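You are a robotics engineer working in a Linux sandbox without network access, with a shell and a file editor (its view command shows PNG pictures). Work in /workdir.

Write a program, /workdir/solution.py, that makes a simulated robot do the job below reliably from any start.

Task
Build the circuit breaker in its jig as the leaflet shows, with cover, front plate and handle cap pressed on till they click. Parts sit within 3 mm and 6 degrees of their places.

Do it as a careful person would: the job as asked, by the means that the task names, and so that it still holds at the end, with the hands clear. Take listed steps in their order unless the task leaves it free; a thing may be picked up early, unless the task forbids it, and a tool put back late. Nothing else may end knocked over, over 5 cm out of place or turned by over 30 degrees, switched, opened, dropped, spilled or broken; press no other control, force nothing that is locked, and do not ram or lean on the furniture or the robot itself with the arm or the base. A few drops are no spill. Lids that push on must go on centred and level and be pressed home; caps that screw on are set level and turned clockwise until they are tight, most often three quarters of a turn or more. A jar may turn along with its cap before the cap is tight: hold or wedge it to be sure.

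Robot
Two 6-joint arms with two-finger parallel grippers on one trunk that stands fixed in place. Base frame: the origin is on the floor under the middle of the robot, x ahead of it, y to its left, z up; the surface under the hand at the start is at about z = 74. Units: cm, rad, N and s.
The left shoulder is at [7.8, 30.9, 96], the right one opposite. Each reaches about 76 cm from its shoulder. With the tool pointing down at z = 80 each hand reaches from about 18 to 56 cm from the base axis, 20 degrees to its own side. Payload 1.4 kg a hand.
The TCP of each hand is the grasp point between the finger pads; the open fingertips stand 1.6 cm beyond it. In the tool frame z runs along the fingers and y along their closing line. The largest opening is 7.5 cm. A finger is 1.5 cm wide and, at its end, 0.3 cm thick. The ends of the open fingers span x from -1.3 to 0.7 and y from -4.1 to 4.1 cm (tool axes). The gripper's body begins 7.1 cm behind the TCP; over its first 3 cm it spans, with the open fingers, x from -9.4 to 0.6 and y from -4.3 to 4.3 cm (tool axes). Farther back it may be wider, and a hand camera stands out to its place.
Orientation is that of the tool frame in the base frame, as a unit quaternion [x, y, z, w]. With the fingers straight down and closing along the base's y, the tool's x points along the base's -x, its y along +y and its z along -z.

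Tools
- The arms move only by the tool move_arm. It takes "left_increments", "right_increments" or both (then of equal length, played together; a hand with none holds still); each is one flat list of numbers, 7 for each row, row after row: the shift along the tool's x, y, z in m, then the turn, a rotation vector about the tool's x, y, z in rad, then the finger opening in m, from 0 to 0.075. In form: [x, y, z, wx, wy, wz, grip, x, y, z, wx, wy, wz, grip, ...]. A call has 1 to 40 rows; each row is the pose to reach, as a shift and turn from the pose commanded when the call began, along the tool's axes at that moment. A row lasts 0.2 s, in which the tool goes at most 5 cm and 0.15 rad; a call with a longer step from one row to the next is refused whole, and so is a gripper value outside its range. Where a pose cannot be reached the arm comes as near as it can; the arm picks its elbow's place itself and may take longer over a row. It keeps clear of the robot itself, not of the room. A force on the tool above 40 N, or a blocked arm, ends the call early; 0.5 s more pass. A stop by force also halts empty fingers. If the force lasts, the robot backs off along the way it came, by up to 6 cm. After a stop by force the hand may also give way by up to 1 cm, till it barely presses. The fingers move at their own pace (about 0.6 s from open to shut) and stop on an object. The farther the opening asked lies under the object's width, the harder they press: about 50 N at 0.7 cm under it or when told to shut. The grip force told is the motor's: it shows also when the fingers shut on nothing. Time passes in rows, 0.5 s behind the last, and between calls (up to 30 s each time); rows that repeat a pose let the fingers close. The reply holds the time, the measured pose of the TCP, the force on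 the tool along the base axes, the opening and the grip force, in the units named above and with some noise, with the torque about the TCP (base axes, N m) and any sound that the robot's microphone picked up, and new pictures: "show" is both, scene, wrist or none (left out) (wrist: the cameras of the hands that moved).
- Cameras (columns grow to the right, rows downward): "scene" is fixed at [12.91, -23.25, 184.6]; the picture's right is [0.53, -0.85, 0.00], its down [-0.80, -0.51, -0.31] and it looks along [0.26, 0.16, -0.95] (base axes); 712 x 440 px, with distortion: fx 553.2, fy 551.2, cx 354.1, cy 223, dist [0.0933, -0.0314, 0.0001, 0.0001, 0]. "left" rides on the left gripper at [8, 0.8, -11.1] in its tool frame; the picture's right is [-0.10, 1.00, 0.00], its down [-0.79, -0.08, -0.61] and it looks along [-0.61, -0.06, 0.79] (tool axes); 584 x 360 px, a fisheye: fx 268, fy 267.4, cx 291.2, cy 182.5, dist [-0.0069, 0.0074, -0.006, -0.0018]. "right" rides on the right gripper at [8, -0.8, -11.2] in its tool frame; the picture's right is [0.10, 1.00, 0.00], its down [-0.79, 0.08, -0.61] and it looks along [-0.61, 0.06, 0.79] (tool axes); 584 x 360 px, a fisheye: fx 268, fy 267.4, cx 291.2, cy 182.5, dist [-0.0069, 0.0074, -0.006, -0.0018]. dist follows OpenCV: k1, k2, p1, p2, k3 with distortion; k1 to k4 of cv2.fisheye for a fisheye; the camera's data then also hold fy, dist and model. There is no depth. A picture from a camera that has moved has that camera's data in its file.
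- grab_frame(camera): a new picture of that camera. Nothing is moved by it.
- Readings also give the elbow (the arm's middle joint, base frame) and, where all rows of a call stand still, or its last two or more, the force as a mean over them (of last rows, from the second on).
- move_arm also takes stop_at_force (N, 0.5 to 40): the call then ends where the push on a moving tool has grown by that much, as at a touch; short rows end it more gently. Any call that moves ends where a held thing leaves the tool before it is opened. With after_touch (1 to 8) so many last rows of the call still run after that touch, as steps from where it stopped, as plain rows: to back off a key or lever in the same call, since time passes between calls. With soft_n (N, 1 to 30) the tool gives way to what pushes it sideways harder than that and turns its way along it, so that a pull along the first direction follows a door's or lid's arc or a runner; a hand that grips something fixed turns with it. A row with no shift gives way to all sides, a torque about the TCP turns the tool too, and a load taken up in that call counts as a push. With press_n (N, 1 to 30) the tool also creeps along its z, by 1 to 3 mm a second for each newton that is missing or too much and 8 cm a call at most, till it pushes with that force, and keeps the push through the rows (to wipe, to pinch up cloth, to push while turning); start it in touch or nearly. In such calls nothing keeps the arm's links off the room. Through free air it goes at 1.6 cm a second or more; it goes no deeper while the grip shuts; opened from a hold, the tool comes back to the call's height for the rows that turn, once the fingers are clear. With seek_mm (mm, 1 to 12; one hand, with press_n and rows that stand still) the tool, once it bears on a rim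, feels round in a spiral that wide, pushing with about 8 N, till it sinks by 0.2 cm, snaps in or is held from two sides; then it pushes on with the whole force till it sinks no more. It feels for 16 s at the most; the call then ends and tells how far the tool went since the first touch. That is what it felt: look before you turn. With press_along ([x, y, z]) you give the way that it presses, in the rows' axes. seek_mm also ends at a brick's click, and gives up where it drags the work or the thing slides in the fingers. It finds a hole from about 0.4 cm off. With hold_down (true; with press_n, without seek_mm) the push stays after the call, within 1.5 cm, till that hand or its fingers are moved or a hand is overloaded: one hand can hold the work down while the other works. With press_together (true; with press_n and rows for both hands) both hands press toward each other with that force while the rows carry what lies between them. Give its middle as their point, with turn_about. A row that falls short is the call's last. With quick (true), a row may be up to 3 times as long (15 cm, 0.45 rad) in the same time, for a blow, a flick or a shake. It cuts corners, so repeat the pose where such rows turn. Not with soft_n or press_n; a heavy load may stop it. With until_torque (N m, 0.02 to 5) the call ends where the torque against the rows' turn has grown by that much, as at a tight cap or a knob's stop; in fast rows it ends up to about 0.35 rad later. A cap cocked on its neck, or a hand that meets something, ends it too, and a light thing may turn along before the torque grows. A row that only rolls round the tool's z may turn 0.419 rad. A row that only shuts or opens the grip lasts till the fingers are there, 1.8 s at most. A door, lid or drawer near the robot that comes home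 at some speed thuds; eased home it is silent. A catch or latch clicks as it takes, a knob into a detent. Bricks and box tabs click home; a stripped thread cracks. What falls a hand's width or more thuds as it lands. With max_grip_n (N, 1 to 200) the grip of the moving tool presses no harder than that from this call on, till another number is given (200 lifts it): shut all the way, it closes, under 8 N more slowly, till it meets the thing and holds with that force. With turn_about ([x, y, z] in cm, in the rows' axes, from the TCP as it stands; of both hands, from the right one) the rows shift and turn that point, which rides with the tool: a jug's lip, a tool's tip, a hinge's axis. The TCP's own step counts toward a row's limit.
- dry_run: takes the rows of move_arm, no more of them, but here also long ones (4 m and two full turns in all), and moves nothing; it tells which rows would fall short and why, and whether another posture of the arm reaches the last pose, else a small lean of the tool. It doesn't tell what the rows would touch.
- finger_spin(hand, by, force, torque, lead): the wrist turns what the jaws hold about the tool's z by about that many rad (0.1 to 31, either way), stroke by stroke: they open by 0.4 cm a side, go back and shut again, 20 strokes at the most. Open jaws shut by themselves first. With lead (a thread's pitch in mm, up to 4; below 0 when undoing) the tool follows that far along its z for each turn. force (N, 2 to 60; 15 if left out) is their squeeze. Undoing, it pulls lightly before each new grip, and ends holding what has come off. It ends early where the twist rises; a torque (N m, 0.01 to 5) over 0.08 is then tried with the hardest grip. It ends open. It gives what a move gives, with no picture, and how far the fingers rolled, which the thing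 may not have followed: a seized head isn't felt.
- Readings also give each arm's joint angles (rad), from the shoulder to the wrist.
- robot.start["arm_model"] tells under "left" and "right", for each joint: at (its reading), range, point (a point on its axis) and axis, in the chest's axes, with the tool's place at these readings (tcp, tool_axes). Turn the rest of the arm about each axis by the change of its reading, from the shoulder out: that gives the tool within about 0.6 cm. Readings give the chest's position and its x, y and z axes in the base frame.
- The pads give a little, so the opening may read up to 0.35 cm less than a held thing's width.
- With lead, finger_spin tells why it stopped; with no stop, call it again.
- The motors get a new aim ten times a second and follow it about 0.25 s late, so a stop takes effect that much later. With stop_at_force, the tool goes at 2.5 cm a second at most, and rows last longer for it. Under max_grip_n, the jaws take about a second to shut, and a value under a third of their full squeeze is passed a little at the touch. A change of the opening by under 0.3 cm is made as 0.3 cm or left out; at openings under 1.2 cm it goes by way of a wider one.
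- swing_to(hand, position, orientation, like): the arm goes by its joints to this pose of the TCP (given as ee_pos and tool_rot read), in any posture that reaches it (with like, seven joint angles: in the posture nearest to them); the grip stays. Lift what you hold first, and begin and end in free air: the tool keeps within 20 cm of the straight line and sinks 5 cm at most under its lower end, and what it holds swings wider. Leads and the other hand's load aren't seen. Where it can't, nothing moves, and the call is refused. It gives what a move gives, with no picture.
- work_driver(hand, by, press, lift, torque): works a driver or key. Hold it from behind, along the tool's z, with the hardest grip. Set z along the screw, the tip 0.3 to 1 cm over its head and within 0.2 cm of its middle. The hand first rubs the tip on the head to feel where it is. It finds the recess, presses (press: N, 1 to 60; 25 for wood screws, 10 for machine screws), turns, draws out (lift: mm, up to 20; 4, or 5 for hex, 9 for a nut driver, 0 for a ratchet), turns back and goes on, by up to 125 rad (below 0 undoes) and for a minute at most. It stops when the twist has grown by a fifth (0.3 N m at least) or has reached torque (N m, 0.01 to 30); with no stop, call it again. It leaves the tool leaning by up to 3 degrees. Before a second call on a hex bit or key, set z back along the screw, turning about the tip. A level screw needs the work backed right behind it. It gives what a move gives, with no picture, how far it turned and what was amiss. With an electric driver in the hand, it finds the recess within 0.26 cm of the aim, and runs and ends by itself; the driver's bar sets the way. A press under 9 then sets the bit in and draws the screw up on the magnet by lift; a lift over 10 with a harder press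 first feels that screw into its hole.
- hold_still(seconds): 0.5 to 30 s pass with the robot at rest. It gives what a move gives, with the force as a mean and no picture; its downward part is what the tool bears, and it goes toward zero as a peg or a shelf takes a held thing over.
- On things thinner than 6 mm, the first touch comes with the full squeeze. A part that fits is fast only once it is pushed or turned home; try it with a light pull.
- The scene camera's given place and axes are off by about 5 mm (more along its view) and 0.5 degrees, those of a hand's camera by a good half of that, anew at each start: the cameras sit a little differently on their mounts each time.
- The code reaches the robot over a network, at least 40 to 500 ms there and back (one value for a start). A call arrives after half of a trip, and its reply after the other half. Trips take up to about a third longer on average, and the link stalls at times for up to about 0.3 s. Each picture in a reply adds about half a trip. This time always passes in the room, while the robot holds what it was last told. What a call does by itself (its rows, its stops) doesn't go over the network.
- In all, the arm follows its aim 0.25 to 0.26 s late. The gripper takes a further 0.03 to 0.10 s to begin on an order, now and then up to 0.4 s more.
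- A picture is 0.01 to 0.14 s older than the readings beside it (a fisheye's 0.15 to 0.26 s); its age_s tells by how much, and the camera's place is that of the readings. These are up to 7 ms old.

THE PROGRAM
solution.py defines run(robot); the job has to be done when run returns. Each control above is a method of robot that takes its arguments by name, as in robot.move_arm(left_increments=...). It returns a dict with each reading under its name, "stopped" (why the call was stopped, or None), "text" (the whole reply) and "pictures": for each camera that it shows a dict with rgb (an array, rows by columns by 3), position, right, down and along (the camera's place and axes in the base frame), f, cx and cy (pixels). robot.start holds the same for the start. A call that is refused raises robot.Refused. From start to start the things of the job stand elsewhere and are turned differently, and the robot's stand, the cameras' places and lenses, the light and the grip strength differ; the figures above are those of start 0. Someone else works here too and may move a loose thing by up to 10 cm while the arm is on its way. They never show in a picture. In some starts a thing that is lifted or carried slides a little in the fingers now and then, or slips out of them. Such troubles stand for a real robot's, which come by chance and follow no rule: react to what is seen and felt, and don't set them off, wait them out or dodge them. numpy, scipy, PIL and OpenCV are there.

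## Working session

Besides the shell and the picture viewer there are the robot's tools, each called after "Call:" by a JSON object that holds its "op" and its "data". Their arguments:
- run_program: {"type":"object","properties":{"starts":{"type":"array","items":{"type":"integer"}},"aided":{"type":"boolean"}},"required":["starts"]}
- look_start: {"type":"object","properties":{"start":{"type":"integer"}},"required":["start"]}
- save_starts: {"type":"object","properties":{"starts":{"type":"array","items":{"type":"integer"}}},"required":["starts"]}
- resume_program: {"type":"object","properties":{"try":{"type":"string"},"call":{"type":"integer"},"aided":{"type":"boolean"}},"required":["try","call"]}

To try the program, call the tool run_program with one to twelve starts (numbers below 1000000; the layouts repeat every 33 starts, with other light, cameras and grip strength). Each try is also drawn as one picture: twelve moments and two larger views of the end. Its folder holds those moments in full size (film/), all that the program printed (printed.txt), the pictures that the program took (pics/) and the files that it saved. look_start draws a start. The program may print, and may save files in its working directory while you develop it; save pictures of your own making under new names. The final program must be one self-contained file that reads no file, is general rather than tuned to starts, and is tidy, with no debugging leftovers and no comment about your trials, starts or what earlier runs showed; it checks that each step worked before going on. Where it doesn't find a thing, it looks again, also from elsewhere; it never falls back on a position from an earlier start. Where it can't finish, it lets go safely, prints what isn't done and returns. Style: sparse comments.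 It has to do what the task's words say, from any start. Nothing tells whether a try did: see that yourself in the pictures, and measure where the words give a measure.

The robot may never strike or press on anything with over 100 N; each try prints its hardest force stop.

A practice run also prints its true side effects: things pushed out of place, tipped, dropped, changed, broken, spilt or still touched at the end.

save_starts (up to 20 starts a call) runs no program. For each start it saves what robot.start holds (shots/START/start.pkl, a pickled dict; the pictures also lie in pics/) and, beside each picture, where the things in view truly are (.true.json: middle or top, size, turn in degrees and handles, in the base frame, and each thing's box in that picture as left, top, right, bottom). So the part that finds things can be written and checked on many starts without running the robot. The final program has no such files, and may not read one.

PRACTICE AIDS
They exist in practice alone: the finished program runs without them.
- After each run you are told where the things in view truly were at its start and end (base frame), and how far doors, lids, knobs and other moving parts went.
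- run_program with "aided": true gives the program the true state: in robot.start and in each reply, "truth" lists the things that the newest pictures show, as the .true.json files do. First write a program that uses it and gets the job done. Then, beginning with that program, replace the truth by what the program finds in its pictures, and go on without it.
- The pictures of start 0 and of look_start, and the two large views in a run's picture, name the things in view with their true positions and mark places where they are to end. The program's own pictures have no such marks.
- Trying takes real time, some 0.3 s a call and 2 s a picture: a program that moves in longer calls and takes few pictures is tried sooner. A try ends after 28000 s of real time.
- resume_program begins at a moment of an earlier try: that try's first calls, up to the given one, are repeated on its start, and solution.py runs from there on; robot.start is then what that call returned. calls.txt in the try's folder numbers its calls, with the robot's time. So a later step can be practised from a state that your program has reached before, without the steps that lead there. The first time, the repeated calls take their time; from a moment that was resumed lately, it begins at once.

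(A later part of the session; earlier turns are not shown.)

```bash
cd /workdir && cat src/d_view.py src/e_chain.py src/f_arm.py
```

```text
# ---------------------------------------------------------------- pictures

class View:
    """A picture with the place of its camera (columns: right, down, along)."""

    def __init__(self, picture):
        self.focal = np.array([picture['f'], picture['fy']], float)
        self.middle = np.array([picture['cx'], picture['cy']], float)
        self.dist, self.fisheye = np.array(picture['dist'], float), picture['model'] == 'fisheye'
        axes = np.array([picture['right'], picture['down'], picture['along']], float).T
        self.told = pose(picture['position'], Rotation.from_matrix(axes).as_matrix())
        self.place = self.told
        rgb = picture['rgb'].astype(np.float32)
        r, g, b = rgb[::3, ::3].reshape(-1, 3).T
        mat = (g > 1.2 * r) & (g > 1.05 * b) & (g > 50)
        gain = TONES[0, 0] / np.percentile(np.c_[r, g, b][mat], 60, axis=0) if mat.sum() > 200 else 1
        self.rgb = cv2.GaussianBlur((rgb * gain).astype(np.float32), (0, 0), 0.6)

    def bend(self, r):
        k = self.dist
        if self.fisheye:
            return r * (1 + r ** 2 * (k[0] + r ** 2 * (k[1] + r ** 2 * (k[2] + r ** 2 * k[3]))))
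        r = np.tan(np.minimum(r, 0.95))
        return r * (1 + r ** 2 * (k[0] + r ** 2 * (k[1] + r ** 2 * k[4])))

    def lens(self, p):
        side = np.maximum(np.hypot(p[:, 0], p[:, 1]), 1e-9)
        angle = np.minimum(np.arctan2(side, p[:, 2]), 1.45)
        return p[:, :2] * (self.bend(angle) / side)[:, None] * self.focal + self.middle

    def pixels(self, points):
        return self.lens(apply(inv(self.place), np.reshape(points, (-1, 3))))

    def rays(self, uv):
        d = (np.reshape(uv, (-1, 2)) - self.middle) / self.focal
        r = np.maximum(np.hypot(d[:, 0], d[:, 1]), 1e-9)
        angles = np.linspace(0, 1.45 if self.fisheye else 0.95, 600)
        a = np.interp(r, self.bend(angles), angles)
        return np.c_[d * (np.sin(a) / r)[:, None], np.cos(a)] @ self.place[:3, :3].T

    def inside(self, uv, margin=4):
        h, w = self.rgb.shape[:2]
        ok = (uv > margin).all(-1) & (uv[..., 0] < w - 1 - margin) & (uv[..., 1] < h - 1 - margin)
        return ok & (np.linalg.norm(uv - self.middle, axis=-1) < 282 - margin) if self.fisheye else ok

    def sample(self, uv, image=None):
        uv = uv.astype(np.float32)
        image = self.rgb if image is None else image
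        return cv2.remap(image, uv[..., 0], uv[..., 1], cv2.INTER_LINEAR, borderMode=cv2.BORDER_REPLICATE)


class Outline:
    """The edges of one of the things that a view should show, and the change of colour across them."""

    def __init__(self, view, things, k):
        shape, t = things[k]
        self.view, eye = view, view.place[:3, 3]
        facing = np.r_[shape.planes[:, :3] @ apply(inv(t), eye) + shape.planes[:, 3] > 0, True]
        i = np.flatnonzero(facing[shape.sides].any(1))
        points = apply(t, shape.marks[i])
        uv = view.pixels(points)
        along = (view.pixels(points + shape.tangents[i] @ t[:3, :3].T * 0.01) - uv) * 100
        length = np.linalg.norm(along, axis=1)
        far = np.linalg.norm(points - eye, axis=1)
        scale = view.focal[0] / far
        ok = view.inside(uv) & (length > 0.3 * scale)
        i, uv, far, length, along = i[ok], uv[ok], far[ok], length[ok], along[ok]
        across = along[:, ::-1] * (1, -1) / length[:, None]
        ok = cast(things, eye, view.rays(uv))[0] > far - 0.06
        i, uv, far, length, across = i[ok], uv[ok], far[ok], length[ok], across[ok]
        met = [cast(things, eye, view.rays(uv + across * s)) for s in (-1.3, 1.3, -3.5, 3.5)]
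        change = tone(*met[1][1:3]) - tone(*met[0][1:3])
        contrast = np.linalg.norm(change, axis=1)
        shiny = np.isin(met[0][1], METALS) | np.isin(met[1][1], METALS) | (met[0][1] == met[1][1])
        shiny &= far < 16  # near the hand, its shadow and its mirror image may turn a contrast round
        ok = (contrast > 30) & ((met[0][3] == k) | (met[1][3] == k))
        for depth, paint, _, _ in met:
            ok &= (paint != FINGER) | (depth > far)
        self.index, self.across, self.shiny = i[ok], across[ok], shiny[ok]
        self.marks, self.contrast = shape.marks[self.index], contrast[ok]
        self.change = change[ok] / contrast[ok, None]
        self.weight = np.minimum(length[ok] / 12, 1)

    def measure(self, t, reach):
        """Offsets of the seen edges in pixels, their weights, and how they vary with a twist of the thing."""
        view, n = self.view, self.across
        if not len(n):
            return np.zeros(0), np.zeros(0), np.zeros((0, 6))
        local = inv(view.place) @ t
        p = apply(local, self.marks)
        uv = view.lens(p)
        s = np.arange(-reach - 1.5, reach + 1.6, 0.5)
        line = uv[:, None] + n[:, None] * s[:, None]
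        along = n[:, None, ::-1] * (1.2, -1.2)
        profile = (view.sample(line) + view.sample(line + along) + view.sample(line - along)) / 3
        slope = profile[:, 4:] - profile[:, :-4]
        match, strength = (slope * self.change[:, None]).sum(2), np.linalg.norm(slope, axis=2) + 1e-6
        match = np.maximum(match * np.clip(match / strength, 0, 1) ** 2, 0.7 * strength * self.shiny[:, None])
        mid, s = match[:, 1:-1], s[3:-3]
        peak = (mid >= match[:, :-2]) & (mid > match[:, 2:])
        fit = np.minimum(mid / self.contrast[:, None], 0.55) * np.exp(-0.5 * (s / reach) ** 2) * peak
        j, each = fit.argmax(1), np.arange(len(n))
        a, b, c = match[each, j], match[each, j + 1], match[each, j + 2]
        offset = s[j] + 0.25 * (a - c) / np.minimum(a - 2 * b + c, -1e-6)
        found = (fit[each, j] > 0.08) & (b > 9)
        weight = found * self.weight * np.clip(b / 35, 0, 1) ** 2
        grad = np.stack([((view.lens(p + local[:3, k] * 0.01) - uv) * n).sum(1) * 100 for k in range(3)], 1)
        return np.where(found, offset, 0), weight, np.c_[grad, np.cross(self.marks, grad)]


class Fit:
    """Where the edges put things[k]; spread says how far it may be from where it is given, in the axes of frame."""

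    def __init__(self, view, things, k, spread, reaches, frame=None, guess=None):
        things, (shape, prior) = list(things), things[k]
        frame = pose(prior[:3, 3]) if frame is None else frame
        stiff = adjoint(inv(frame) @ prior) / np.array(spread)[:, None]
        stiff, t = stiff.T @ stiff, prior if guess is None else guess
        for n, reach in enumerate(reaches):
            if n % 2 == 0:
                things[k] = shape, t
                outline = Outline(view, things, k)
            offset, weight, slope = outline.measure(t, reach)
            step, away = np.zeros(6), untwist(inv(prior) @ t)
            for tolerance in (0.6, 0.6, 0.3, 0.3, 0.3, 0.3):
                w = weight / (1 + ((offset - slope @ step) / (reach * tolerance)) ** 2) ** 2 / (reach * 0.3) ** 2
                info = slope.T @ (w[:, None] * slope)
                step = np.linalg.solve(info + stiff, slope.T @ (w * offset) - stiff @ away)
            t = t @ twist(step)
        offset = offset - slope @ step
        self.place, self.info, self.pull = t, info, slope.T @ (w * offset)
        self.seen, self.focus = outline.weight.sum(), (w @ outline.marks + 1e-6 * shape.centre) / (w.sum() + 1e-6)
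        self.score = ((np.abs(offset) < 1) * (weight > 0)) @ outline.weight / max(self.seen, 8)


def hues(rgb):
    r, g, b = np.moveaxis(np.maximum(rgb, 0) + 12, -1, 0)
    return np.stack([(r - g) / (r + g + b) * 0.7, (2 * b - r - g) / (r + g + b) * 0.4, np.log(r + g + b)], -1)


HUES = hues(TONES)


def misfit(seen, paint, side):
    hue = HUES[paint, side]
    strength = norm(hue[:2])
    u, v = hue[:2] / max(strength, 1e-6) if strength else (1, 0)
    white = np.array([(u, v, 0), (-v, u, 0), (0, 0, 1)]).T / (0.022 + 0.2 * strength, 0.022 + 0.06 * strength, 0.3)
    return np.log1p(np.minimum((((seen - hue) @ white) ** 2).sum(-1), 30) / 2)


def search(view, shape, poses, reach, hidden=(), cells=22):
    """Slides the shape's likeness over the picture. Gives (share explained, pose) for each pose, best first."""
    eye, centre = view.place[:3, 3], apply(poses[0], shape.centre)
    far = norm(centre - eye)
    ahead = (centre - eye) / far
    right = np.cross(ahead, view.place[:3, 1])
    right /= norm(right)
    axes = np.array([right, np.cross(ahead, right), ahead])
    cell = max(shape.radius / cells, far / view.focal[0])
    half, slack = int(shape.radius / cell) + 4, int(reach / cell) + 1
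    u, v = np.meshgrid(*[np.arange(-half - slack, half + slack + 1) * cell] * 2)
    rays = np.stack([u, v, np.full_like(u, far)], -1) @ axes
    rays /= np.linalg.norm(rays, axis=2, keepdims=True)
    uv = view.pixels(eye + rays).reshape(*u.shape, 2)
    seen = hues(view.sample(uv))
    valid = view.inside(uv) & (cast(hidden, eye, rays.reshape(-1, 3))[0] > far).reshape(u.shape)
    as_mat = np.minimum(misfit(seen, 0, 0), misfit(seen, 0, 1))
    other = np.minimum(as_mat, 1.6)
    gains, found, size, padded = {}, [], 2 * half + 1, [fft.next_fast_len(len(u), True)] * 2
    middle = rays[slack:-slack, slack:-slack].reshape(-1, 3)
    for t in poses:
        _, paint, normal, which = cast([(shape, t)], eye, middle)
        code = np.where(which == 0, paint * 2 + (normal[:, 2] < 0.5), -2).reshape(size, size)
        body = (code >= 0).astype(np.uint8)
        code[cv2.dilate(body, np.ones((5, 5), np.uint8)) > body] = -1
        codes = np.unique(code[code > -2])
        for c in set(codes) - set(gains):
            gain = other - misfit(seen, c // 2, c % 2) if c >= 0 else 0.4 - other / 2
            gains[c] = fft.rfft2((gain * valid).astype(np.float32), padded)
        masks = fft.rfft2((code == codes[:, None, None]).astype(np.float32), padded).conj()
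        total = fft.irfft2(sum(gains[c] * mask for c, mask in zip(codes, masks)), padded)[:2 * slack + 1, :2 * slack + 1]
        row, col = np.unravel_index(total.argmax(), total.shape)
        ray = rays[row + half, col + half]
        swing = pose(eye) @ pose(r=rot(np.cross(ahead, ray))) @ pose(-eye)
        found.append((total[row, col] / max(body.sum(), 1), swing @ t))
    return sorted(found, key=lambda f: -f[0])



# ---------------------------------------------------------------- arm kinematics

class Chain:
    """Closed-form kinematics of one arm; the methods take stacks of poses or of joint angles."""

    def __init__(self, start, side):
        model = start['arm_model'][side]
        joints = [0, 1, 3, 4, 5, 6]
        point = np.array(model['point'])[joints] + start['chest position']
        axis = np.array(model['axis'])[joints]
        tool = pose(np.array(model['tcp']) + start['chest position'],
                    Rotation.from_matrix(np.array(model['tool_axes']).T).as_matrix())
        wrist = point[5] + axis[5] * ((point[4] - point[5]) @ axis[5])
        self.base = np.r_[point[0, :2], point[1, 2]]
        self.shoulder = norm(point[1] - self.base)
        self.links = np.linalg.norm(np.diff(np.vstack([point[1:4], wrist]), axis=0), axis=1)
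        self.wrist = apply(inv(tool), wrist)
        q = self.inverse(tool)
        sense = np.sign((self.axes(q) * axis).sum(1))[:, None]
        self.limits = q[:, None] + np.sort(sense * (np.array(model['range']) - np.array(model['at'])[:, None])[joints])

    def inverse(self, t):
        x, z = t[..., :3, 0], t[..., :3, 2]
        w = t[..., :3, 3] + t[..., :3, :3] @ self.wrist - self.base
        swing = np.arctan2(w[..., 1], w[..., 0])
        out = np.stack([np.cos(swing), np.sin(swing), 0 * swing], -1)
        side = np.cross(EZ, out)
        dip = np.arctan2(-z[..., 2], (z * out).sum(-1))
        hinge = -np.sin(dip)[..., None] * out - np.cos(dip)[..., None] * EZ
        a, b, c = self.links
        r = np.hypot(w[..., 0], w[..., 1]) - self.shoulder - c * np.cos(dip)
        h = w[..., 2] + c * np.sin(dip)
        fold = (r * r + h * h - a * a - b * b) / (2 * a * b)
        elbow = np.arccos(np.clip(fold, -1, 1))
        lift = -np.arctan2(h, r) - np.arctan2(b * np.sin(elbow), a + b * np.cos(elbow))
        return np.stack([swing, lift, elbow, dip - lift - elbow, -np.arcsin(np.clip((z * side).sum(-1), -1, 1)),
                         np.arctan2((np.cross(hinge, x) * z).sum(-1), (hinge * x).sum(-1))], -1)

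    def room(self, q):
        """The least angle left to a joint's end or to the stretched arm; below 0 out of reach."""
        return np.minimum(np.minimum(q - self.limits[:, 0], self.limits[:, 1] - q).min(-1), q[..., 2] - 0.3)

    def within(self, q):
        return np.maximum(np.clip(q, self.limits[:, 0] + 0.01, self.limits[:, 1] - 0.01), (-9, -9, 0.12, -9, -9, -9))

    def joints(self, q):
        """Places of the shoulder, the elbow and the two wrist joints."""
        out = np.stack([np.cos(q[..., 0]), np.sin(q[..., 0]), 0 * q[..., 0]], -1)[..., None, :]
        dip = np.cumsum(q[..., 1:4], -1)[..., None]
        steps = self.links[:, None] * (np.cos(dip) * out - np.sin(dip) * EZ)
        return self.base + np.cumsum(np.concatenate([self.shoulder * out, steps], -2), -2)

    def axes(self, q):
        c, s, dip = np.cos(q[..., 0]), np.sin(q[..., 0]), q[..., 1:4].sum(-1)
        side = np.stack([-s, c, 0 * s], -1)
        link = np.stack([c * np.cos(dip), s * np.cos(dip), -np.sin(dip)], -1)
        z = link * np.cos(q[..., 4:5]) - side * np.sin(q[..., 4:5])
        return np.stack([0 * side + EZ, side, side, side, np.cross(side, link), z], -2)

    def forward(self, q):
        axes = self.axes(q)
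        hinge, z = axes[..., 4, :], axes[..., 5, :]
        x = hinge * np.cos(q[..., 5:]) + np.cross(z, hinge) * np.sin(q[..., 5:])
        t = np.zeros(q.shape[:-1] + (4, 4))
        t[..., :3, :3] = np.stack([x, np.cross(z, x), z], -1)
        t[..., :3, 3], t[..., 3, 3] = self.joints(q)[..., 3, :] - t[..., :3, :3] @ self.wrist, 1
        return t

    def loads(self, q):
        """How much the arm's own weight bears on each joint."""
        places, axes, hand = self.joints(q), self.axes(q), apply(self.forward(q), (-4, 0, -12))

        def lever(joint, point):
            return np.cross(axes[..., joint, :], point - places[..., joint - 1, :])[..., 2] / 40

        elbow, wrist = places[..., 1, :], places[..., 2, :]
        return np.stack([0 * q[..., 0], (lever(1, hand) + 0.8 * lever(1, wrist) + lever(1, elbow)) / 2,
                         lever(2, hand) + 0.5 * lever(2, wrist), lever(3, hand), lever(4, hand), 0 * q[..., 0]], -1)


# ---------------------------------------------------------------- an arm

SLIDING = np.array([5, 12, 4, 5, 5, 6]) / 1000  # how far a moving joint trails its command
DOWNWARD = np.array([-1, 1, 1, -1, -1, -1])  # the way that each joint turns at the end of a downward stroke
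LEAD, RUN_UP = SLIDING * DOWNWARD, np.array([25, 25, 30, 40, 25, 25]) / 1000 * DOWNWARD
STIFFNESS = np.array([80, 80, 80, 10, 10, 10])  # N m a rad
OPEN, FIRM = 7.5, (20, 29, 36)


class Arm:
    """One arm. Its errors: joint offsets (6), sag (4), place of its base (6) and of its camera (6)."""

    def __init__(self, robot, side):
        self.robot, self.side, self.chain = robot, side, Chain(robot.start, side)
        self.errors, self.grip, self.held, self.clicked = np.zeros(22), OPEN, None, False
        self.note(robot.start)
        self.command = self.reading
        self.told_mount = self.mount = inv(self.reading) @ View(robot.start['pictures'][side]).told

    def note(self, reply):
        self.reading = pose(reply[self.side + '_ee_pos'], Rotation.from_quat(reply[self.side + '_tool_rot']).as_matrix())
        self.q, self.opening = self.chain.inverse(self.reading), reply[self.side + '_opening']
        self.force = np.array(reply[self.side + '_wrist_force'])

    def stand(self, errors):
        return pose(self.chain.base) @ twist(errors[10:16]) @ pose(-self.chain.base)

    def true(self, q, errors=None, loads=None):
        errors = self.errors if errors is None else errors
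        loads = self.chain.loads(q) if loads is None else loads
        return self.stand(errors) @ self.chain.forward(q + errors[:6] + loads * np.r_[0, errors[6:10], 0])

    def aim(self, t):
        """The joint readings at which the tool truly is at t."""
        q = bent = self.chain.inverse(inv(self.stand(self.errors)) @ t) - self.errors[:6]
        for _ in range(2):
            q = bent - self.chain.loads(q) * np.r_[0, self.errors[6:10], 0]
        return q

    def room(self, t):
        return self.chain.room(self.aim(t))

    @property
    def tool(self):
        return self.true(self.q)

    @property
    def eye(self):
        return twist(self.errors[16:]) @ self.mount

    def picture(self):
        view = View(self.robot.grab_frame(camera=self.side)['pictures'][self.side])
        view.arm, view.opening, view.held = self, self.opening, self.held
        view.q = self.chain.inverse(view.told @ inv(self.told_mount))
        self.locate(view)
        return view

    def locate(self, view):
        view.tool = self.true(view.q)
        view.place = view.tool @ self.eye

    def play(self, path, grip=None):
        """Commands these joint angles, one a row."""
        self.grip = self.grip if grip is None else float(np.clip(grip, 0, OPEN))
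        path = np.vstack([self.chain.inverse(self.command), self.chain.within(path)])
        pieces = (self.lengths(path) / 4.3).astype(int) + 1
        poses = self.chain.forward(np.vstack([np.linspace(a, b, n + 1)[1:] for a, b, n in zip(path, path[1:], pieces)]))
        for part in np.array_split(poses, (len(poses) + 39) // 40):
            rows = np.c_[untwist(inv(self.command) @ part), np.full(len(part), self.grip)] / (100, 100, 100, 1, 1, 1, 100)
            try:
                reply = self.robot.move_arm(**{self.side + '_increments': rows.ravel().tolist()})
            except self.robot.Refused as refusal:
                raise Trouble('a move was refused: %s' % refusal)
            self.note(reply)
            self.command, self.clicked = part[-1], self.clicked or any(s in str(reply.get('heard')) for s in ('snap', 'click'))
            if 'heard' in reply or reply['stopped']:
                say('   HEARD', reply.get('heard'), reply['stopped'])
            if reply['stopped'] or 'out of reach' in reply['text']:
                self.command = self.reading
                break
        if self.held and self.opening < self.held.width / 2:
            kind, self.held = self.held.kind, None
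            raise Trouble('the %s slipped out of the fingers' % kind.name, self.tool[:3, 3])

    def follow(self, path, speed, grip=None):
        """Runs along a path of joint readings, leading each joint by its friction."""
        lead, last, rows = np.zeros(6), self.q, []
        for q in self.timed(path, speed):
            moving = np.abs(q - last) > 0.0015
            lead, last = np.where(moving, np.sign(q - last) * SLIDING, lead), np.where(moving, q, last)
            rows.append(q + lead)
        self.play(np.array(rows + rows[-1:]), grip)

    def lengths(self, path):
        t = self.chain.forward(path)
        steps = untwist(inv(t[:-1]) @ t[1:])
        return np.maximum(np.linalg.norm(steps[:, :3], axis=1), np.linalg.norm(steps[:, 3:], axis=1) * 30)

    def timed(self, path, speed):
        """Rows along a finely given path, easing in and out; speed in cm a row."""
        along = np.r_[0, np.cumsum(self.lengths(path) + 1e-9)]
        count = int(along[-1] / speed) + 1
        pace = np.r_[0.3, 0.65, np.ones(count - 1), 0.65, 0.3] if count > 1 else np.ones(1)
        marks = np.cumsum(pace) / pace.sum() * along[-1]
        return np.stack([np.interp(marks, along, joint) for joint in path.T], 1)

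    def line(self, a, b):
        shift, swing = b[:3, 3] - a[:3, 3], rotvec(b[:3, :3] @ a[:3, :3].T)
        shares = np.linspace(0, 1, int(norm(shift) + 20 * norm(swing)) + 2)
        return self.aim(np.array([pose(a[:3, 3] + s * shift, rot(s * swing) @ a[:3, :3]) for s in shares]))

    def slide(self, t, speed=2.0):
        self.follow(self.line(self.tool, t), speed)

    def descent(self, t, length):
        return self.aim(np.array([shifted(t, EZ * h) for h in np.r_[np.linspace(length, 0, int(length / 0.4) + 2), 0]]))

    def stroke(self, t, length):
        """Comes down to a pose from that far above it, each joint from the same side every time."""
        down = self.descent(t, length)
        up = self.line(self.tool, shifted(self.tool, EZ * max(t[2, 3] + length - self.tool[2, 3], 0)))
        way = self.timed(np.vstack([up, np.linspace(up[-1], down[0] - RUN_UP, 20)]), 1.8)
        self.play(np.vstack([way, down[0] - np.outer((1, 0.65, 0.3), RUN_UP), down]) + LEAD)

    def lower(self, t, length):
        self.play(self.descent(t, length)[1:] + LEAD)

    def learn(self, across, down=0.0):
        """Takes shares of how far the last stroke has missed as an error in what is believed to be commanded."""
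        meant = self.chain.forward(self.chain.inverse(self.command) - LEAD)
        miss = np.clip(self.reading[:3, 3] - meant[:3, 3], (-1.2, -1.2, -0.45), 1.2)
        self.command = shifted(self.command, miss * (across, across, down))
        self.command = self.command @ pose(r=rot(untwist(inv(meant) @ self.reading)[3:] * down / 4))
        return miss

    def rehearse(self, t):
        for _ in range(2):
            self.stroke(t, 1.2)
            miss = self.learn(0.7, 0.9)
            say('   rehearsed', miss)
            if norm(miss[:2]) < 0.35:
                break

    def press(self, point, forces):
        """Pushes straight down at a point, harder each time till it clicks: each joint's spring is loaded with its share."""
        q = self.q + self.errors[:6]
        pivots = np.vstack([self.chain.base, self.chain.joints(q)])[[0, 1, 2, 3, 4, 4]]
        levers = (self.chain.axes(q) * np.cross(apply(inv(self.stand(self.errors)), point) - pivots, -EZ)).sum(1) / 100
        start, load, gain = self.q + LEAD, 3, 1
        for force in forces:
            self.play(start + np.outer(np.r_[np.linspace(load, force * gain, 7), [force * gain] * 3], levers / STIFFNESS))
            say('   pressed', force, self.force, self.clicked)
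            if self.clicked:
                break
            load, gain = force * gain, np.clip(gain * force / max(norm(self.force), 1), 0.7, 1.3)
        self.relax()

    def relax(self):
        path = np.array([self.chain.inverse(self.command), self.q])
        self.play(np.linspace(*path, int(self.lengths(path)[0] / 2.5) + 2)[1:])

        self.play(np.tile(self.chain.inverse(self.command), (2, 1)), opening)
```

```bash
cd /workdir && cat src/g_relief.py src/h_world.py src/i_find.py
```

```text
# ---------------------------------------------------------------- free room

def lattice(x0, x1, y0, y1, z0, z1, step):
    ticks = [np.linspace(a, b, int((b - a) / step + 0.9) + 1) for a, b in ((x0, x1), (y0, y1), (z0, z1))]
    points = np.array(list(itertools.product(*ticks)))
    return points[((points == (x0, y0, z0)) | (points == (x1, y1, z1))).any(1)]


FINGER_POINTS = np.array([(x, y, z) for z in np.r_[1.63:0:-0.2, -0.1:-1.5:-0.3, -2:-6.2:-0.7] for near, far, inner, outer in [finger_at(z)]
                          for x in np.linspace(far - 0.2, near, int((near - far) / 0.3) + 2) for y in (inner, outer)])
HAND_POINTS = np.vstack([lattice(-9.4, 0.8, -4.6, 4.6, -10, -7, 1.6), lattice(6.3, 9.7, -2.4, 2.4, -13.5, -10, 1.6),
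                         lattice(0.8, 6.3, -1, 1, -12, -10.5, 1.6), lattice(-8.5, 0, -4.5, 4.5, -26, -12, 2.5)])
BEAM = box('black', 0, 16.3, -43, 43, 0, 87)[1]


def finger_points(opening):
    half = FINGER_POINTS + np.multiply.outer(opening, EY / 2)[..., None, :]
    return np.concatenate([half, half * (1, -1, 1)], -2)


class Relief:
    """The height of whatever stands over each spot of the table, each thing widened by its margin."""

    CELL, CORNER, SIZE = 0.1, np.array([0.0, -90.0]), (1100, 1800)

    def __init__(self, things):
        self.fine = np.full(self.SIZE, TABLE, np.float32)
        solids = [(BEAM, 0)] + [(apply(place, v), margin) for shape, place, margin in things for v in shape.solids]
        for v, margin in sorted(solids, key=lambda s: s[0][:, 2].max()):
            hull = cv2.convexHull(((v[:, :2] - self.CORNER)[:, ::-1] * 16 / self.CELL).astype(np.int32))
            cv2.fillConvexPoly(self.fine, hull, float(v[:, 2].max()), shift=4)
            if margin >= self.CELL:
                cv2.polylines(self.fine, [hull], True, float(v[:, 2].max()), int(2 * margin / self.CELL), shift=4)
        self.wide = cv2.dilate(self.fine, np.ones((21, 21), np.uint8))

    def over(self, points, heights):
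        cells = np.rint((points[..., :2] - self.CORNER) / self.CELL).astype(int)
        row, column = np.clip(cells[..., 0], 0, self.SIZE[0] - 1), np.clip(cells[..., 1], 0, self.SIZE[1] - 1)
        return (points[..., 2] - heights[row, column]).min(-1)

    def gap(self, tools, opening):
        """How far the hand could sink from each of these poses."""
        return np.minimum(self.over(apply(tools, finger_points(opening)), self.fine),
                          self.over(apply(tools, HAND_POINTS), self.wide) - 0.6)

    def air(self, arm, tools):
        """The same, with a wide berth and with what the hand holds."""
        points = [HAND_POINTS, finger_points(max(arm.opening, arm.grip))[::5]]
        if arm.held:
            points.append(apply(arm.held.place, arm.held.kind.shape.marks[::4]))
        return self.over(apply(tools, np.vstack(points)), self.wide)

    def headroom(self, arm, tool):
        """How far over a pose a stroke has to begin."""
        return max(0.5 - self.air(arm, np.array([tool, arm.true(arm.aim(tool) - RUN_UP * (1, 0, 0, 0, 1, 1))])).min(), 1.5)


def route(arm, goal, relief):
    """A path of joint readings to a pose: up, across and down; drawn in on the way where need be."""
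    start, chain = arm.tool, arm.chain
    for least, drawn_in, rise in itertools.product((-0.1, -9), (False, True), (0, 1.5, 3, 5, 7, 10, 13, 17)):
        level = max(start[2, 3], goal[2, 3]) + rise
        for low in (True, False):
            tops = [shifted(t, EZ * (rise if low else level - t[2, 3])) for t in (start, goal)]
            stops = [arm.aim(t) for t in tops]
            if drawn_in:
                stops[1:1] = [chain.inverse(shifted(turn(EZ, np.degrees(q[0])) @ shifted(DOWN, (28, 0, 0)),
                                                    (*chain.base[:2], 100))) for q in stops]
            across = np.vstack([np.linspace(a, b, int(np.abs(a - b).max() * 40) + 2) for a, b in zip(stops, stops[1:])])
            if chain.room(across).min() > least and relief.air(arm, arm.true(chain.within(across))).min() > 1.5:
                return chain.within(np.vstack([arm.line(start, tops[0]), across, arm.line(tops[1], goal)]))
    raise Trouble('no free way for the %s hand' % arm.side)


# ---------------------------------------------------------------- what stands where

ERRORS = np.r_[[0.05] * 6, [0.02] * 4, [1] * 3, [0.01] * 3, [0.04] * 3, [0.003] * 3]
STANDING = (0.3, 0.3, 0.12, 0.006, 0.006, 0.08)


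@functools.lru_cache(40)
def hand(opening, paint='finger'):
    return Shape(finger_solids(opening, paint) + PALM)


class Thing:
    """A thing on the table, or one whose place is given in a host (the jig or the rack); sure: of its way round."""

    def __init__(self, kind, local, host=None, sure=False):
        self.kind, self.local, self.host, self.sure = kind, local, host, sure or kind.twins is None

    @property
    def place(self):
        return self.host.place @ self.local if self.host else self.local

    @property
    def middle(self):
        return apply(self.place, self.kind.shape.centre)


class Sighting:
    """A thing's place as one picture gives it, with the weight that this has for the calibration."""

    def __init__(self, view, thing, fit):
        self.arm, self.q, self.thing, self.back = view.arm, view.q, thing, inv(fit.place) @ view.place
        blur = np.linalg.inv(fit.info + np.diag([1, 1, 1, 25, 25, 25]))
        self.pull = blur @ fit.pull
        tool = adjoint(inv(fit.place) @ view.tool) * np.r_[[0.05] * 3, [0.002] * 3]
        size = thing.kind.shape.radius
        depth = np.r_[self.back[:3, 3] * 0.03 / size, 0, 0, 0]
        own = np.diag(np.r_[[0.02] * 3, [0.03 / size] * 3] ** 2)
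        self.white = np.linalg.cholesky(np.linalg.inv(blur + tool @ tool.T + np.outer(depth, depth) + own)).T


def nudged(places, step):
    moved = shifted(places, (step[0], step[1], 0))
    moved[..., :3, :3] = rot(EZ * step[2]) @ places[..., :3, :3]
    return moved


class World:
    """The things on the table and the errors of the arms, both worked out from the hands' pictures."""

    def __init__(self, robot):
        self.arms = [Arm(robot, 'left'), Arm(robot, 'right')]
        self.things, self.sightings, self.doubts = [], [], []

    def all(self, kind):
        return [t for t in self.things if t.kind is kind]

    @property
    def jig(self):
        return self.all(JIG)[0]

    def nearest_arms(self, point):
        return sorted(self.arms, key=lambda arm: norm(point - arm.chain.base))

    def loose(self):
        return [t for t in self.things if t.kind in ORDER and not t.host]

    def occupant(self, kind, seat):
        middle = apply(self.jig.place @ seat, kind.shape.centre)
        return next((t for t in self.all(kind) if t.host is self.jig and norm(t.middle - middle) < 1), None)

    def scene(self, view, skip=()):
        shapes = [(t.kind.shape, t.place) for t in self.things if t not in skip]
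        shapes += [(t.kind.shape, view.tool @ t.place) for t in [view.held] if t and t not in skip]
        shapes += [(hand(round(arm.opening, 1)), arm.tool) for arm in self.arms if arm.held and arm is not view.arm]
        return shapes + [(hand(round(view.opening, 1)), view.tool)]

    def relief(self, skip=()):
        return Relief([(STAND if t.kind is LEAFLET else t.kind.shape, t.place, 0.1 if t.kind is JIG or t.host else 0.3)
                       for t in self.things if t not in skip])

    def fit(self, view, thing, spread=STANDING, reaches=(4, 3, 2, 2), guess=None):
        shapes = [(thing.kind.shape, thing.place)] + self.scene(view, [thing])
        return Fit(view, shapes, 0, spread, reaches, guess=guess)

    def move(self, thing, place):
        """Gives a thing a new place; its sightings so far keep the old one."""
        old = Thing(thing.kind, thing.place)
        for sighting in self.sightings:
            if sighting.thing is thing:
                sighting.thing = old
        thing.local = inv(thing.host.place) @ place if thing.host else place

    def solve(self, rounds=2):
        things = list({id(s.thing): s.thing for s in self.sightings}.values())
        size = 44 + 3 * len(things)
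        stiff = np.r_[1 / ERRORS ** 2, 1 / ERRORS ** 2, np.full(size - 44, 0.01)]
        for _ in range(rounds):
            a, b = np.diag(stiff), -stiff * np.r_[self.arms[0].errors, self.arms[1].errors, np.zeros(size - 44)]
            for first, arm in zip((0, 22), self.arms):
                mine = [s for s in self.sightings if s.arm is arm]
                if not mine:
                    continue
                q, back, pull, white, places = map(np.array, zip(*[(s.q, s.back, s.pull, s.white, s.thing.place) for s in mine]))
                loads, columns = arm.chain.loads(q), 44 + 3 * np.array([things.index(s.thing) for s in mine])

                def misses(errors, at):
                    eyes = arm.true(q, errors, loads) @ twist(errors[16:]) @ arm.mount
                    return np.einsum('nij,nj->ni', white, untwist(back @ inv(eyes) @ at) - pull)

                miss, slope = misses(arm.errors, places), np.zeros((len(mine), 6, size))
                for i, step in enumerate(np.eye(22) * 1e-5):
                    slope[:, :, first + i] = (misses(arm.errors + step, places) - miss) * 1e5
                for i, step in enumerate(np.eye(3) * 1e-5):
                    slope[np.arange(len(mine)), :, columns + i] = (misses(arm.errors, nudged(places, step)) - miss) * 1e5
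                weight = (1 + (miss ** 2).sum(1) / 12) ** -0.5
                slope, miss = (slope * weight[:, None, None]).reshape(-1, size), (miss * weight[:, None]).ravel()
                a, b = a + slope.T @ slope, b - slope.T @ miss
            step = np.linalg.solve(a, b)
            for first, arm in zip((0, 22), self.arms):
                arm.errors = arm.errors + step[first:first + 22]
            for thing, move in zip(things, step[44:].reshape(-1, 3)):
                thing.local = nudged(thing.local, move)

    # ------------------------------------------------------------ moving about

    def travel(self, arm, goal, grip=None, speed=4.0):
        for other in self.arms:
            if other is not arm:
                self.park(other)
        self.drive(arm, goal, grip, speed)

    def drive(self, arm, goal, grip=None, speed=4.0):
        for _ in range(3):
            arm.follow(route(arm, goal, self.relief()), speed, grip)
            if norm(arm.tool[:3, 3] - goal[:3, 3]) < 2:
                return
        raise Trouble('the %s hand does not get where it should' % arm.side, goal[:3, 3])

    def park(self, arm):
        outward = 60 * np.sign(arm.chain.base[1])
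        if abs(np.degrees(arm.q[0]) - outward) > 10:
            self.drive(arm, shifted(turn(EZ, outward) @ shifted(DOWN, (30, 0, 0)), (*arm.chain.base[:2], 98)))

    def viewpoint(self, arm, target, far, roll=0, lean=0, bearing=0):
        """A pose from which the hand's camera has a clear sight of the target."""
        relief, (x, y, _) = self.relief(), target - arm.chain.base
        for back, more in itertools.product((0, 5, 10), (0, 10, -10, 20, -20, 30, 40)):
            t = turn(EZ, np.degrees(np.arctan2(y, x)) + bearing) @ turn(EY, -lean - more) @ DOWN @ turn(EZ, roll)
            t = shifted(t, target - apply(t, arm.mount[:3, 3] + (far + back) * np.array([-0.31, 0, 0.95])))
            if arm.room(t) > 0.1 and relief.air(arm, t) > 2.5:
                return t

    def look(self, arm, target, far, roll=0, lean=0, bearing=0):
        goal = self.viewpoint(arm, np.array(target, float), far, roll, lean, bearing)
        if goal is None:
            return []
        self.travel(arm, goal)
        return [arm.picture()]


# ---------------------------------------------------------------- finding things

SURVEY = {'right': [(30, -48), (54, -46), (58, -20), (31, -18)], 'left': [(31, 10), (58, 10), (54, 36), (30, 36)]}


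def grounded(view, shape, t, rest=np.eye(4)):
    """The place on the table, on the same line of sight."""
    eye, middle = view.place[:3, 3], apply(t, shape.centre)
    level = turn(EZ, heading(t @ inv(rest))) @ rest
    height = TABLE + apply(rest, shape.centre)[2]
    return shifted(level, eye + (middle - eye) * (height - eye[2]) / (middle[2] - eye[2]) - apply(level, shape.centre))


def find_mount(arm, views):
    """Corrects the camera's place on the hand from the outline of the fingers."""
    shifts = []
    for view in views:
        view.place = arm.told_mount
        fit = Fit(view, [(hand(round(view.opening, 1), 'black'), np.eye(4))], 0, np.r_[[0.3] * 3, [0.006] * 3],
                  (10, 8, 6, 4, 3, 2), pose(view.place[:3, 3]))
        shifts.append(untwist(fit.place))
    arm.mount = inv(twist(np.median(shifts, 0))) @ arm.told_mount


def sight_jig(world, view, near, reach):
    view.arm.locate(view)
    hidden = world.scene(view, world.things)
    near = grounded(view, JIG.shape, search(view, JIG.shape, [near], reach, hidden)[0][1])
    near = search(view, JIG.shape, [shifted(near, EZ * z) @ turn(EZ, a) for a in (-8, 0, 8) for z in (-2, 0, 2)], 2, hidden)[0][1]
    fit = Fit(view, [(JIG.shape, near)] + hidden, 0, (2, 2, 2, 0.08, 0.08, 0.08), (8, 6, 4, 3, 2, 2))
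    if fit.score > 0.6 and fit.seen > 300:
        if not world.all(JIG):
            world.things.append(Thing(JIG, grounded(view, JIG.shape, fit.place)))
        world.sightings.append(Sighting(view, world.jig, fit))
        world.solve(6)
        return True


def find_jig(world, views):
    found = []
    for view in views:
        view.arm.locate(view)
        for x, y in itertools.product((38, 54), (-28, -12, 4)):
            score, t = search(view, JIG.shape, [pose((x, y, TABLE))], 10, world.scene(view))[0]
            found.append((score, view, grounded(view, JIG.shape, t)))
    return any(sight_jig(world, view, t, 3) for _, view, t in sorted(found, key=lambda f: -f[0])[:4])


def survey(world):
    """Pictures of the whole table, and of the jig from several sides to learn the errors of the arms."""
    views = []
    for arm in world.arms[::-1]:
        mine = [v for x, y in SURVEY[arm.side] for v in world.look(arm, (x, y, TABLE), 31)]
        find_mount(arm, mine)
        if not world.all(JIG) and not find_jig(world, mine):
            mine += [v for y in (-30, -10, 10) for v in world.look(arm, (46, y, TABLE), 36, 30)]
            if not find_jig(world, mine):
                raise Trouble('the jig is not to be seen')
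        jig = world.jig
        for far, roll, lean in ((28, 0, 0), (24, 80, 0), (22, 0, 20), (24, -80, 0)):
            for view in world.look(arm, jig.middle, far, roll, lean):
                sight_jig(world, view, jig.place, 7)
                mine.append(view)
        views += mine
    return views


CELL = 0.25
GROUND = np.stack(np.meshgrid(np.arange(16, 90, CELL), np.arange(-76, 60, CELL), [TABLE], indexing='ij'), -1)[:, :, 0]


def clutter(world, views, height):
    """For each spot of the table, the share of the views in which something unknown shows there in place of the mat."""
    mat, other, points = np.zeros(GROUND.shape[:2]), np.zeros(GROUND.shape[:2]), GROUND + (0, 0, height)
    for view in views:
        view.arm.locate(view)
        eye, (h, w) = view.place[:3, 3], view.rgb.shape[:2]
        coarse = np.stack(np.meshgrid(np.arange(0, w, 3), np.arange(0, h, 3)), -1)
        known = (cast(world.scene(view), eye, view.rays(coarse))[3] >= 0).reshape(coarse.shape[:2])
        known = cv2.dilate(known.astype(np.uint8), np.ones((3, 3), np.uint8))
        uv, far = view.pixels(points).reshape(*mat.shape, 2), np.linalg.norm(points - eye, axis=2)
        weight = (view.inside(uv) & (far < 52) & (view.sample(uv / 3, known) == 0)) * (30 / far) ** 4
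        r, g, b = np.moveaxis(view.sample(uv) + 6, -1, 0)
        green = (g > 1.28 * r) & (g > 1.08 * b) & (g < 1.6 * b) & (g > 45)
        mat, other = mat + weight * green, other + weight * ~green
    return (other / (mat + other + 0.02)).astype(np.float32), (mat / (mat + other + 0.02)).astype(np.float32)


def find_leaflet(world, views):
    other, mat = clutter(world, views, 0.3)
    u, v = np.meshgrid(np.arange(-52, 53) * CELL, np.arange(-100, 101) * CELL, indexing='ij')
    found = []
    for angle in np.radians(np.arange(-24, 25, 1.0)):
        x, y = u * np.cos(angle) + v * np.sin(angle), np.abs(v * np.cos(angle) - u * np.sin(angle))
        mask = (np.abs(x) < 2) * (y < 21) * np.sign(x) + (x > 0) * (x < 2) * (np.abs(y - 21.3) < 2) * np.sign(21.3 - y) * 3
        match = cv2.matchTemplate(other - mat, mask.astype(np.float32), cv2.TM_CCORR) / np.abs(mask).sum()
        i, j = np.unravel_index(match.argmax(), match.shape)
        found.append((match[i, j], pose(GROUND[i + 52, j + 100], rot(EZ * angle))))
    score, place = max(found, key=lambda f: f[0])
    if score > 0.45:
        world.things.append(Thing(LEAFLET, place))


def blobs(world, views, margin=0.7):
    """Spots on the mat where something stands that is not known yet."""
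    other, mat = clutter(world, views, 0.5)
    table = np.zeros(mat.shape, np.uint8)
    plain = cv2.erode((mat > 0.7).astype(np.uint8), np.ones((5, 5), np.uint8))
    if plain.any():
        cv2.fillConvexPoly(table, cv2.convexHull(cv2.findNonZero(plain)), 1)
    inland = cv2.distanceTransform(table, cv2.DIST_L2, 3) * CELL
    other = np.maximum(other * (inland > 1), 0.8 * clutter(world, views, 4)[0] * (inland > 4))
    for leaflet in world.all(LEAFLET):
        x, y, _ = np.moveaxis(apply(inv(leaflet.place), GROUND), -1, 0)
        other *= (x < -margin) | (np.abs(y) > 22.3 + margin)
    smooth, wide, spots = cv2.GaussianBlur(other, (0, 0), 3), cv2.GaussianBlur(other, (0, 0), 8), []
    smooth += wide
    while len(spots) < 60 and smooth.max() > 0.45:
        i, j = np.unravel_index(smooth.argmax(), smooth.shape)
        spots.append(GROUND[i, j])
        cv2.circle(smooth, (int(j), int(i)), int(12 + 30 * max(wide[i, j] - 0.6, 0)), 0, -1)
    return spots


def clearest(world, views, point, radius, skip=()):
    probes = point + np.array([(0, 0, 0), (1, 0, 0), (-1, 0, 0), (0, 1, 0), (0, -1, 0)]) * radius * 0.7
    ranks = []
    for view in views:
        eye = view.place[:3, 3]
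        far = np.linalg.norm(probes - eye, axis=1)
        clear = view.inside(view.pixels(probes)) & (far < 56)
        if clear.any():
            clear &= cast(world.scene(view, skip), eye, (probes - eye) / far[:, None])[0] > far - 0.5
        ranks.append(clear.mean() ** 2 * 20 / far[0] * (clear.mean() > 0.5))
    return [views[i] for i in np.argsort(ranks)[::-1] if ranks[i] > 0]


def shows(view, paint, point, radius):
    steps = np.linspace(-radius, radius, 41) * view.focal[0] / norm(point - view.place[:3, 3])
    seen = hues(view.sample(view.pixels(point) + np.stack(np.meshgrid(steps, steps), -1)))
    return (np.minimum(misfit(seen, paint, 0), misfit(seen, paint, 1)) < 0.8).mean() * 4 * radius ** 2 > 0.5


def judge(world, thing, views, reach=0.7, skip=()):
    """How well the views agree with a thing, by colours and by edges, and each view's fit."""
    shape, scores, fits = thing.kind.shape, [], []
    for view in views:
        hidden = world.scene(view, [thing, *skip])
        likeness, guess = search(view, shape, [thing.place], reach, hidden)[0]
        fit = Fit(view, [(shape, thing.place)] + hidden, 0, (0.6, 0.6, 0.15, 0.008, 0.008, 0.15), (4, 3, 2, 2), guess=guess)
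        scores.append(likeness + fit.score)
        fits.append(fit)
    return np.mean(scores), fits


def recognise(world, views, kind, spot, reach, rests, skip=()):
    """The best reading of what stands at a spot as a thing of this kind: (score, thing, sightings)."""
    shape, best, tried = kind.shape, (0, None, []), []
    views = clearest(world, views, spot + EZ * 1.5, shape.radius, skip)[:3]
    if not any(shows(view, kind.marker, spot + EZ * 1.5, shape.radius + reach / 2) for view in views):
        return best
    for view, rest in itertools.product(views[:2], rests):
        poses = [turn(EZ, a) @ rest for a in range(0, 360, 15)]
        poses = [shifted(t, spot - apply(t, shape.centre) * (1, 1, 0)) for t in poses]
        found = search(view, shape, poses, reach, world.scene(view, skip))
        for likeness, t in found[:6]:
            t = grounded(view, shape, t, rest)
            if likeness > max(found[0][0] - 0.2, best[0] - 1.25, 0.1) and not any(alike(kind, t, u, 1.2, 0.4) for u in tried):
                tried.append(t)
                thing = Thing(kind, t)
                thing.local = grounded(view, shape, judge(world, thing, [view], 0.3, skip)[1][0].place, rest)
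                score, fits = judge(world, thing, views, 1.0, skip)
                if score > best[0]:
                    best = score, thing, [Sighting(v, thing, f) for v, f in zip(views, fits) if f.score > 0.5]
        if not tried and rest is rests[-1]:
            break
    return best


def alike(kind, a, b, length, angle):
    steps = untwist(inv(a) @ b @ np.array(kind.turns))
    return ((np.linalg.norm(steps[:, :3], axis=1) < length) & (np.linalg.norm(steps[:, 3:], axis=1) < angle)).any()


def observe(world, view, things, farthest=36):
    """Adds what the view tells about these things to the calibration."""
    view.arm.locate(view)
    for thing in things:
        if norm(thing.middle - view.place[:3, 3]) < farthest and view.inside(view.pixels(thing.middle))[0]:
            fit = world.fit(view, thing)
            if fit.score > 0.6 and fit.seen > 12:
                world.sightings.append(Sighting(view, thing, fit))


def footprint(thing):
    return cv2.convexHull(apply(thing.place, thing.kind.shape.points)[:, :2].astype(np.float32))


def overlap(a, b):
    return cv2.intersectConvexConvex(footprint(a), footprint(b))[0] > 0.25 * min(cv2.contourArea(footprint(t)) for t in (a, b))


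def missing(world):
    held = [arm.held.kind for arm in world.arms if arm.held]
    return [k for k in [RACK] + ORDER if len(world.all(k)) + held.count(k) < k.count]


def detect(world, views, fallen=False):
    """Finds the things that are still missing in these views."""
    for least in (1.2, 1.0, 0.85):
        kinds = [k for k in missing(world) if k is not BARRIER or fallen]
        if not kinds:
            return
        found = []
        for spot, kind in itertools.product(blobs(world, views), kinds):
            rests = kind.rests if fallen or kind is CAP else kind.rests[:1]
            found.append(recognise(world, views, FULL_RACK if kind is RACK else kind, spot, 1.5 + kind.shape.radius * 0.4, rests))
        for score, thing, sightings in sorted(found, key=lambda f: -f[0]):
            if thing and thing.kind is FULL_RACK:
                thing.kind = RACK
            if score > least and thing.kind in missing(world) and not any(
                    overlap(thing, t) for t in world.things if t.kind is not LEAFLET):
                world.things.append(thing)
                world.sightings += sightings
                if thing.kind is RACK:
                    slots = turn(EZ, 180 * (abs(heading(thing.place)) > 90))
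                    world.things += [Thing(BARRIER, slots @ seat, thing) for seat in RACK.seats]
        world.solve(3)


def take_stock(world):
    views = survey(world)
    find_leaflet(world, views)
    detect(world, views)
    for _ in range(2):
        world.sightings = [s for s in world.sightings if s.thing.kind is JIG]
        for view in views:
            observe(world, view, [t for t in world.things if t.kind not in (JIG, LEAFLET) and not t.host])
        world.solve(3)
    return views
```

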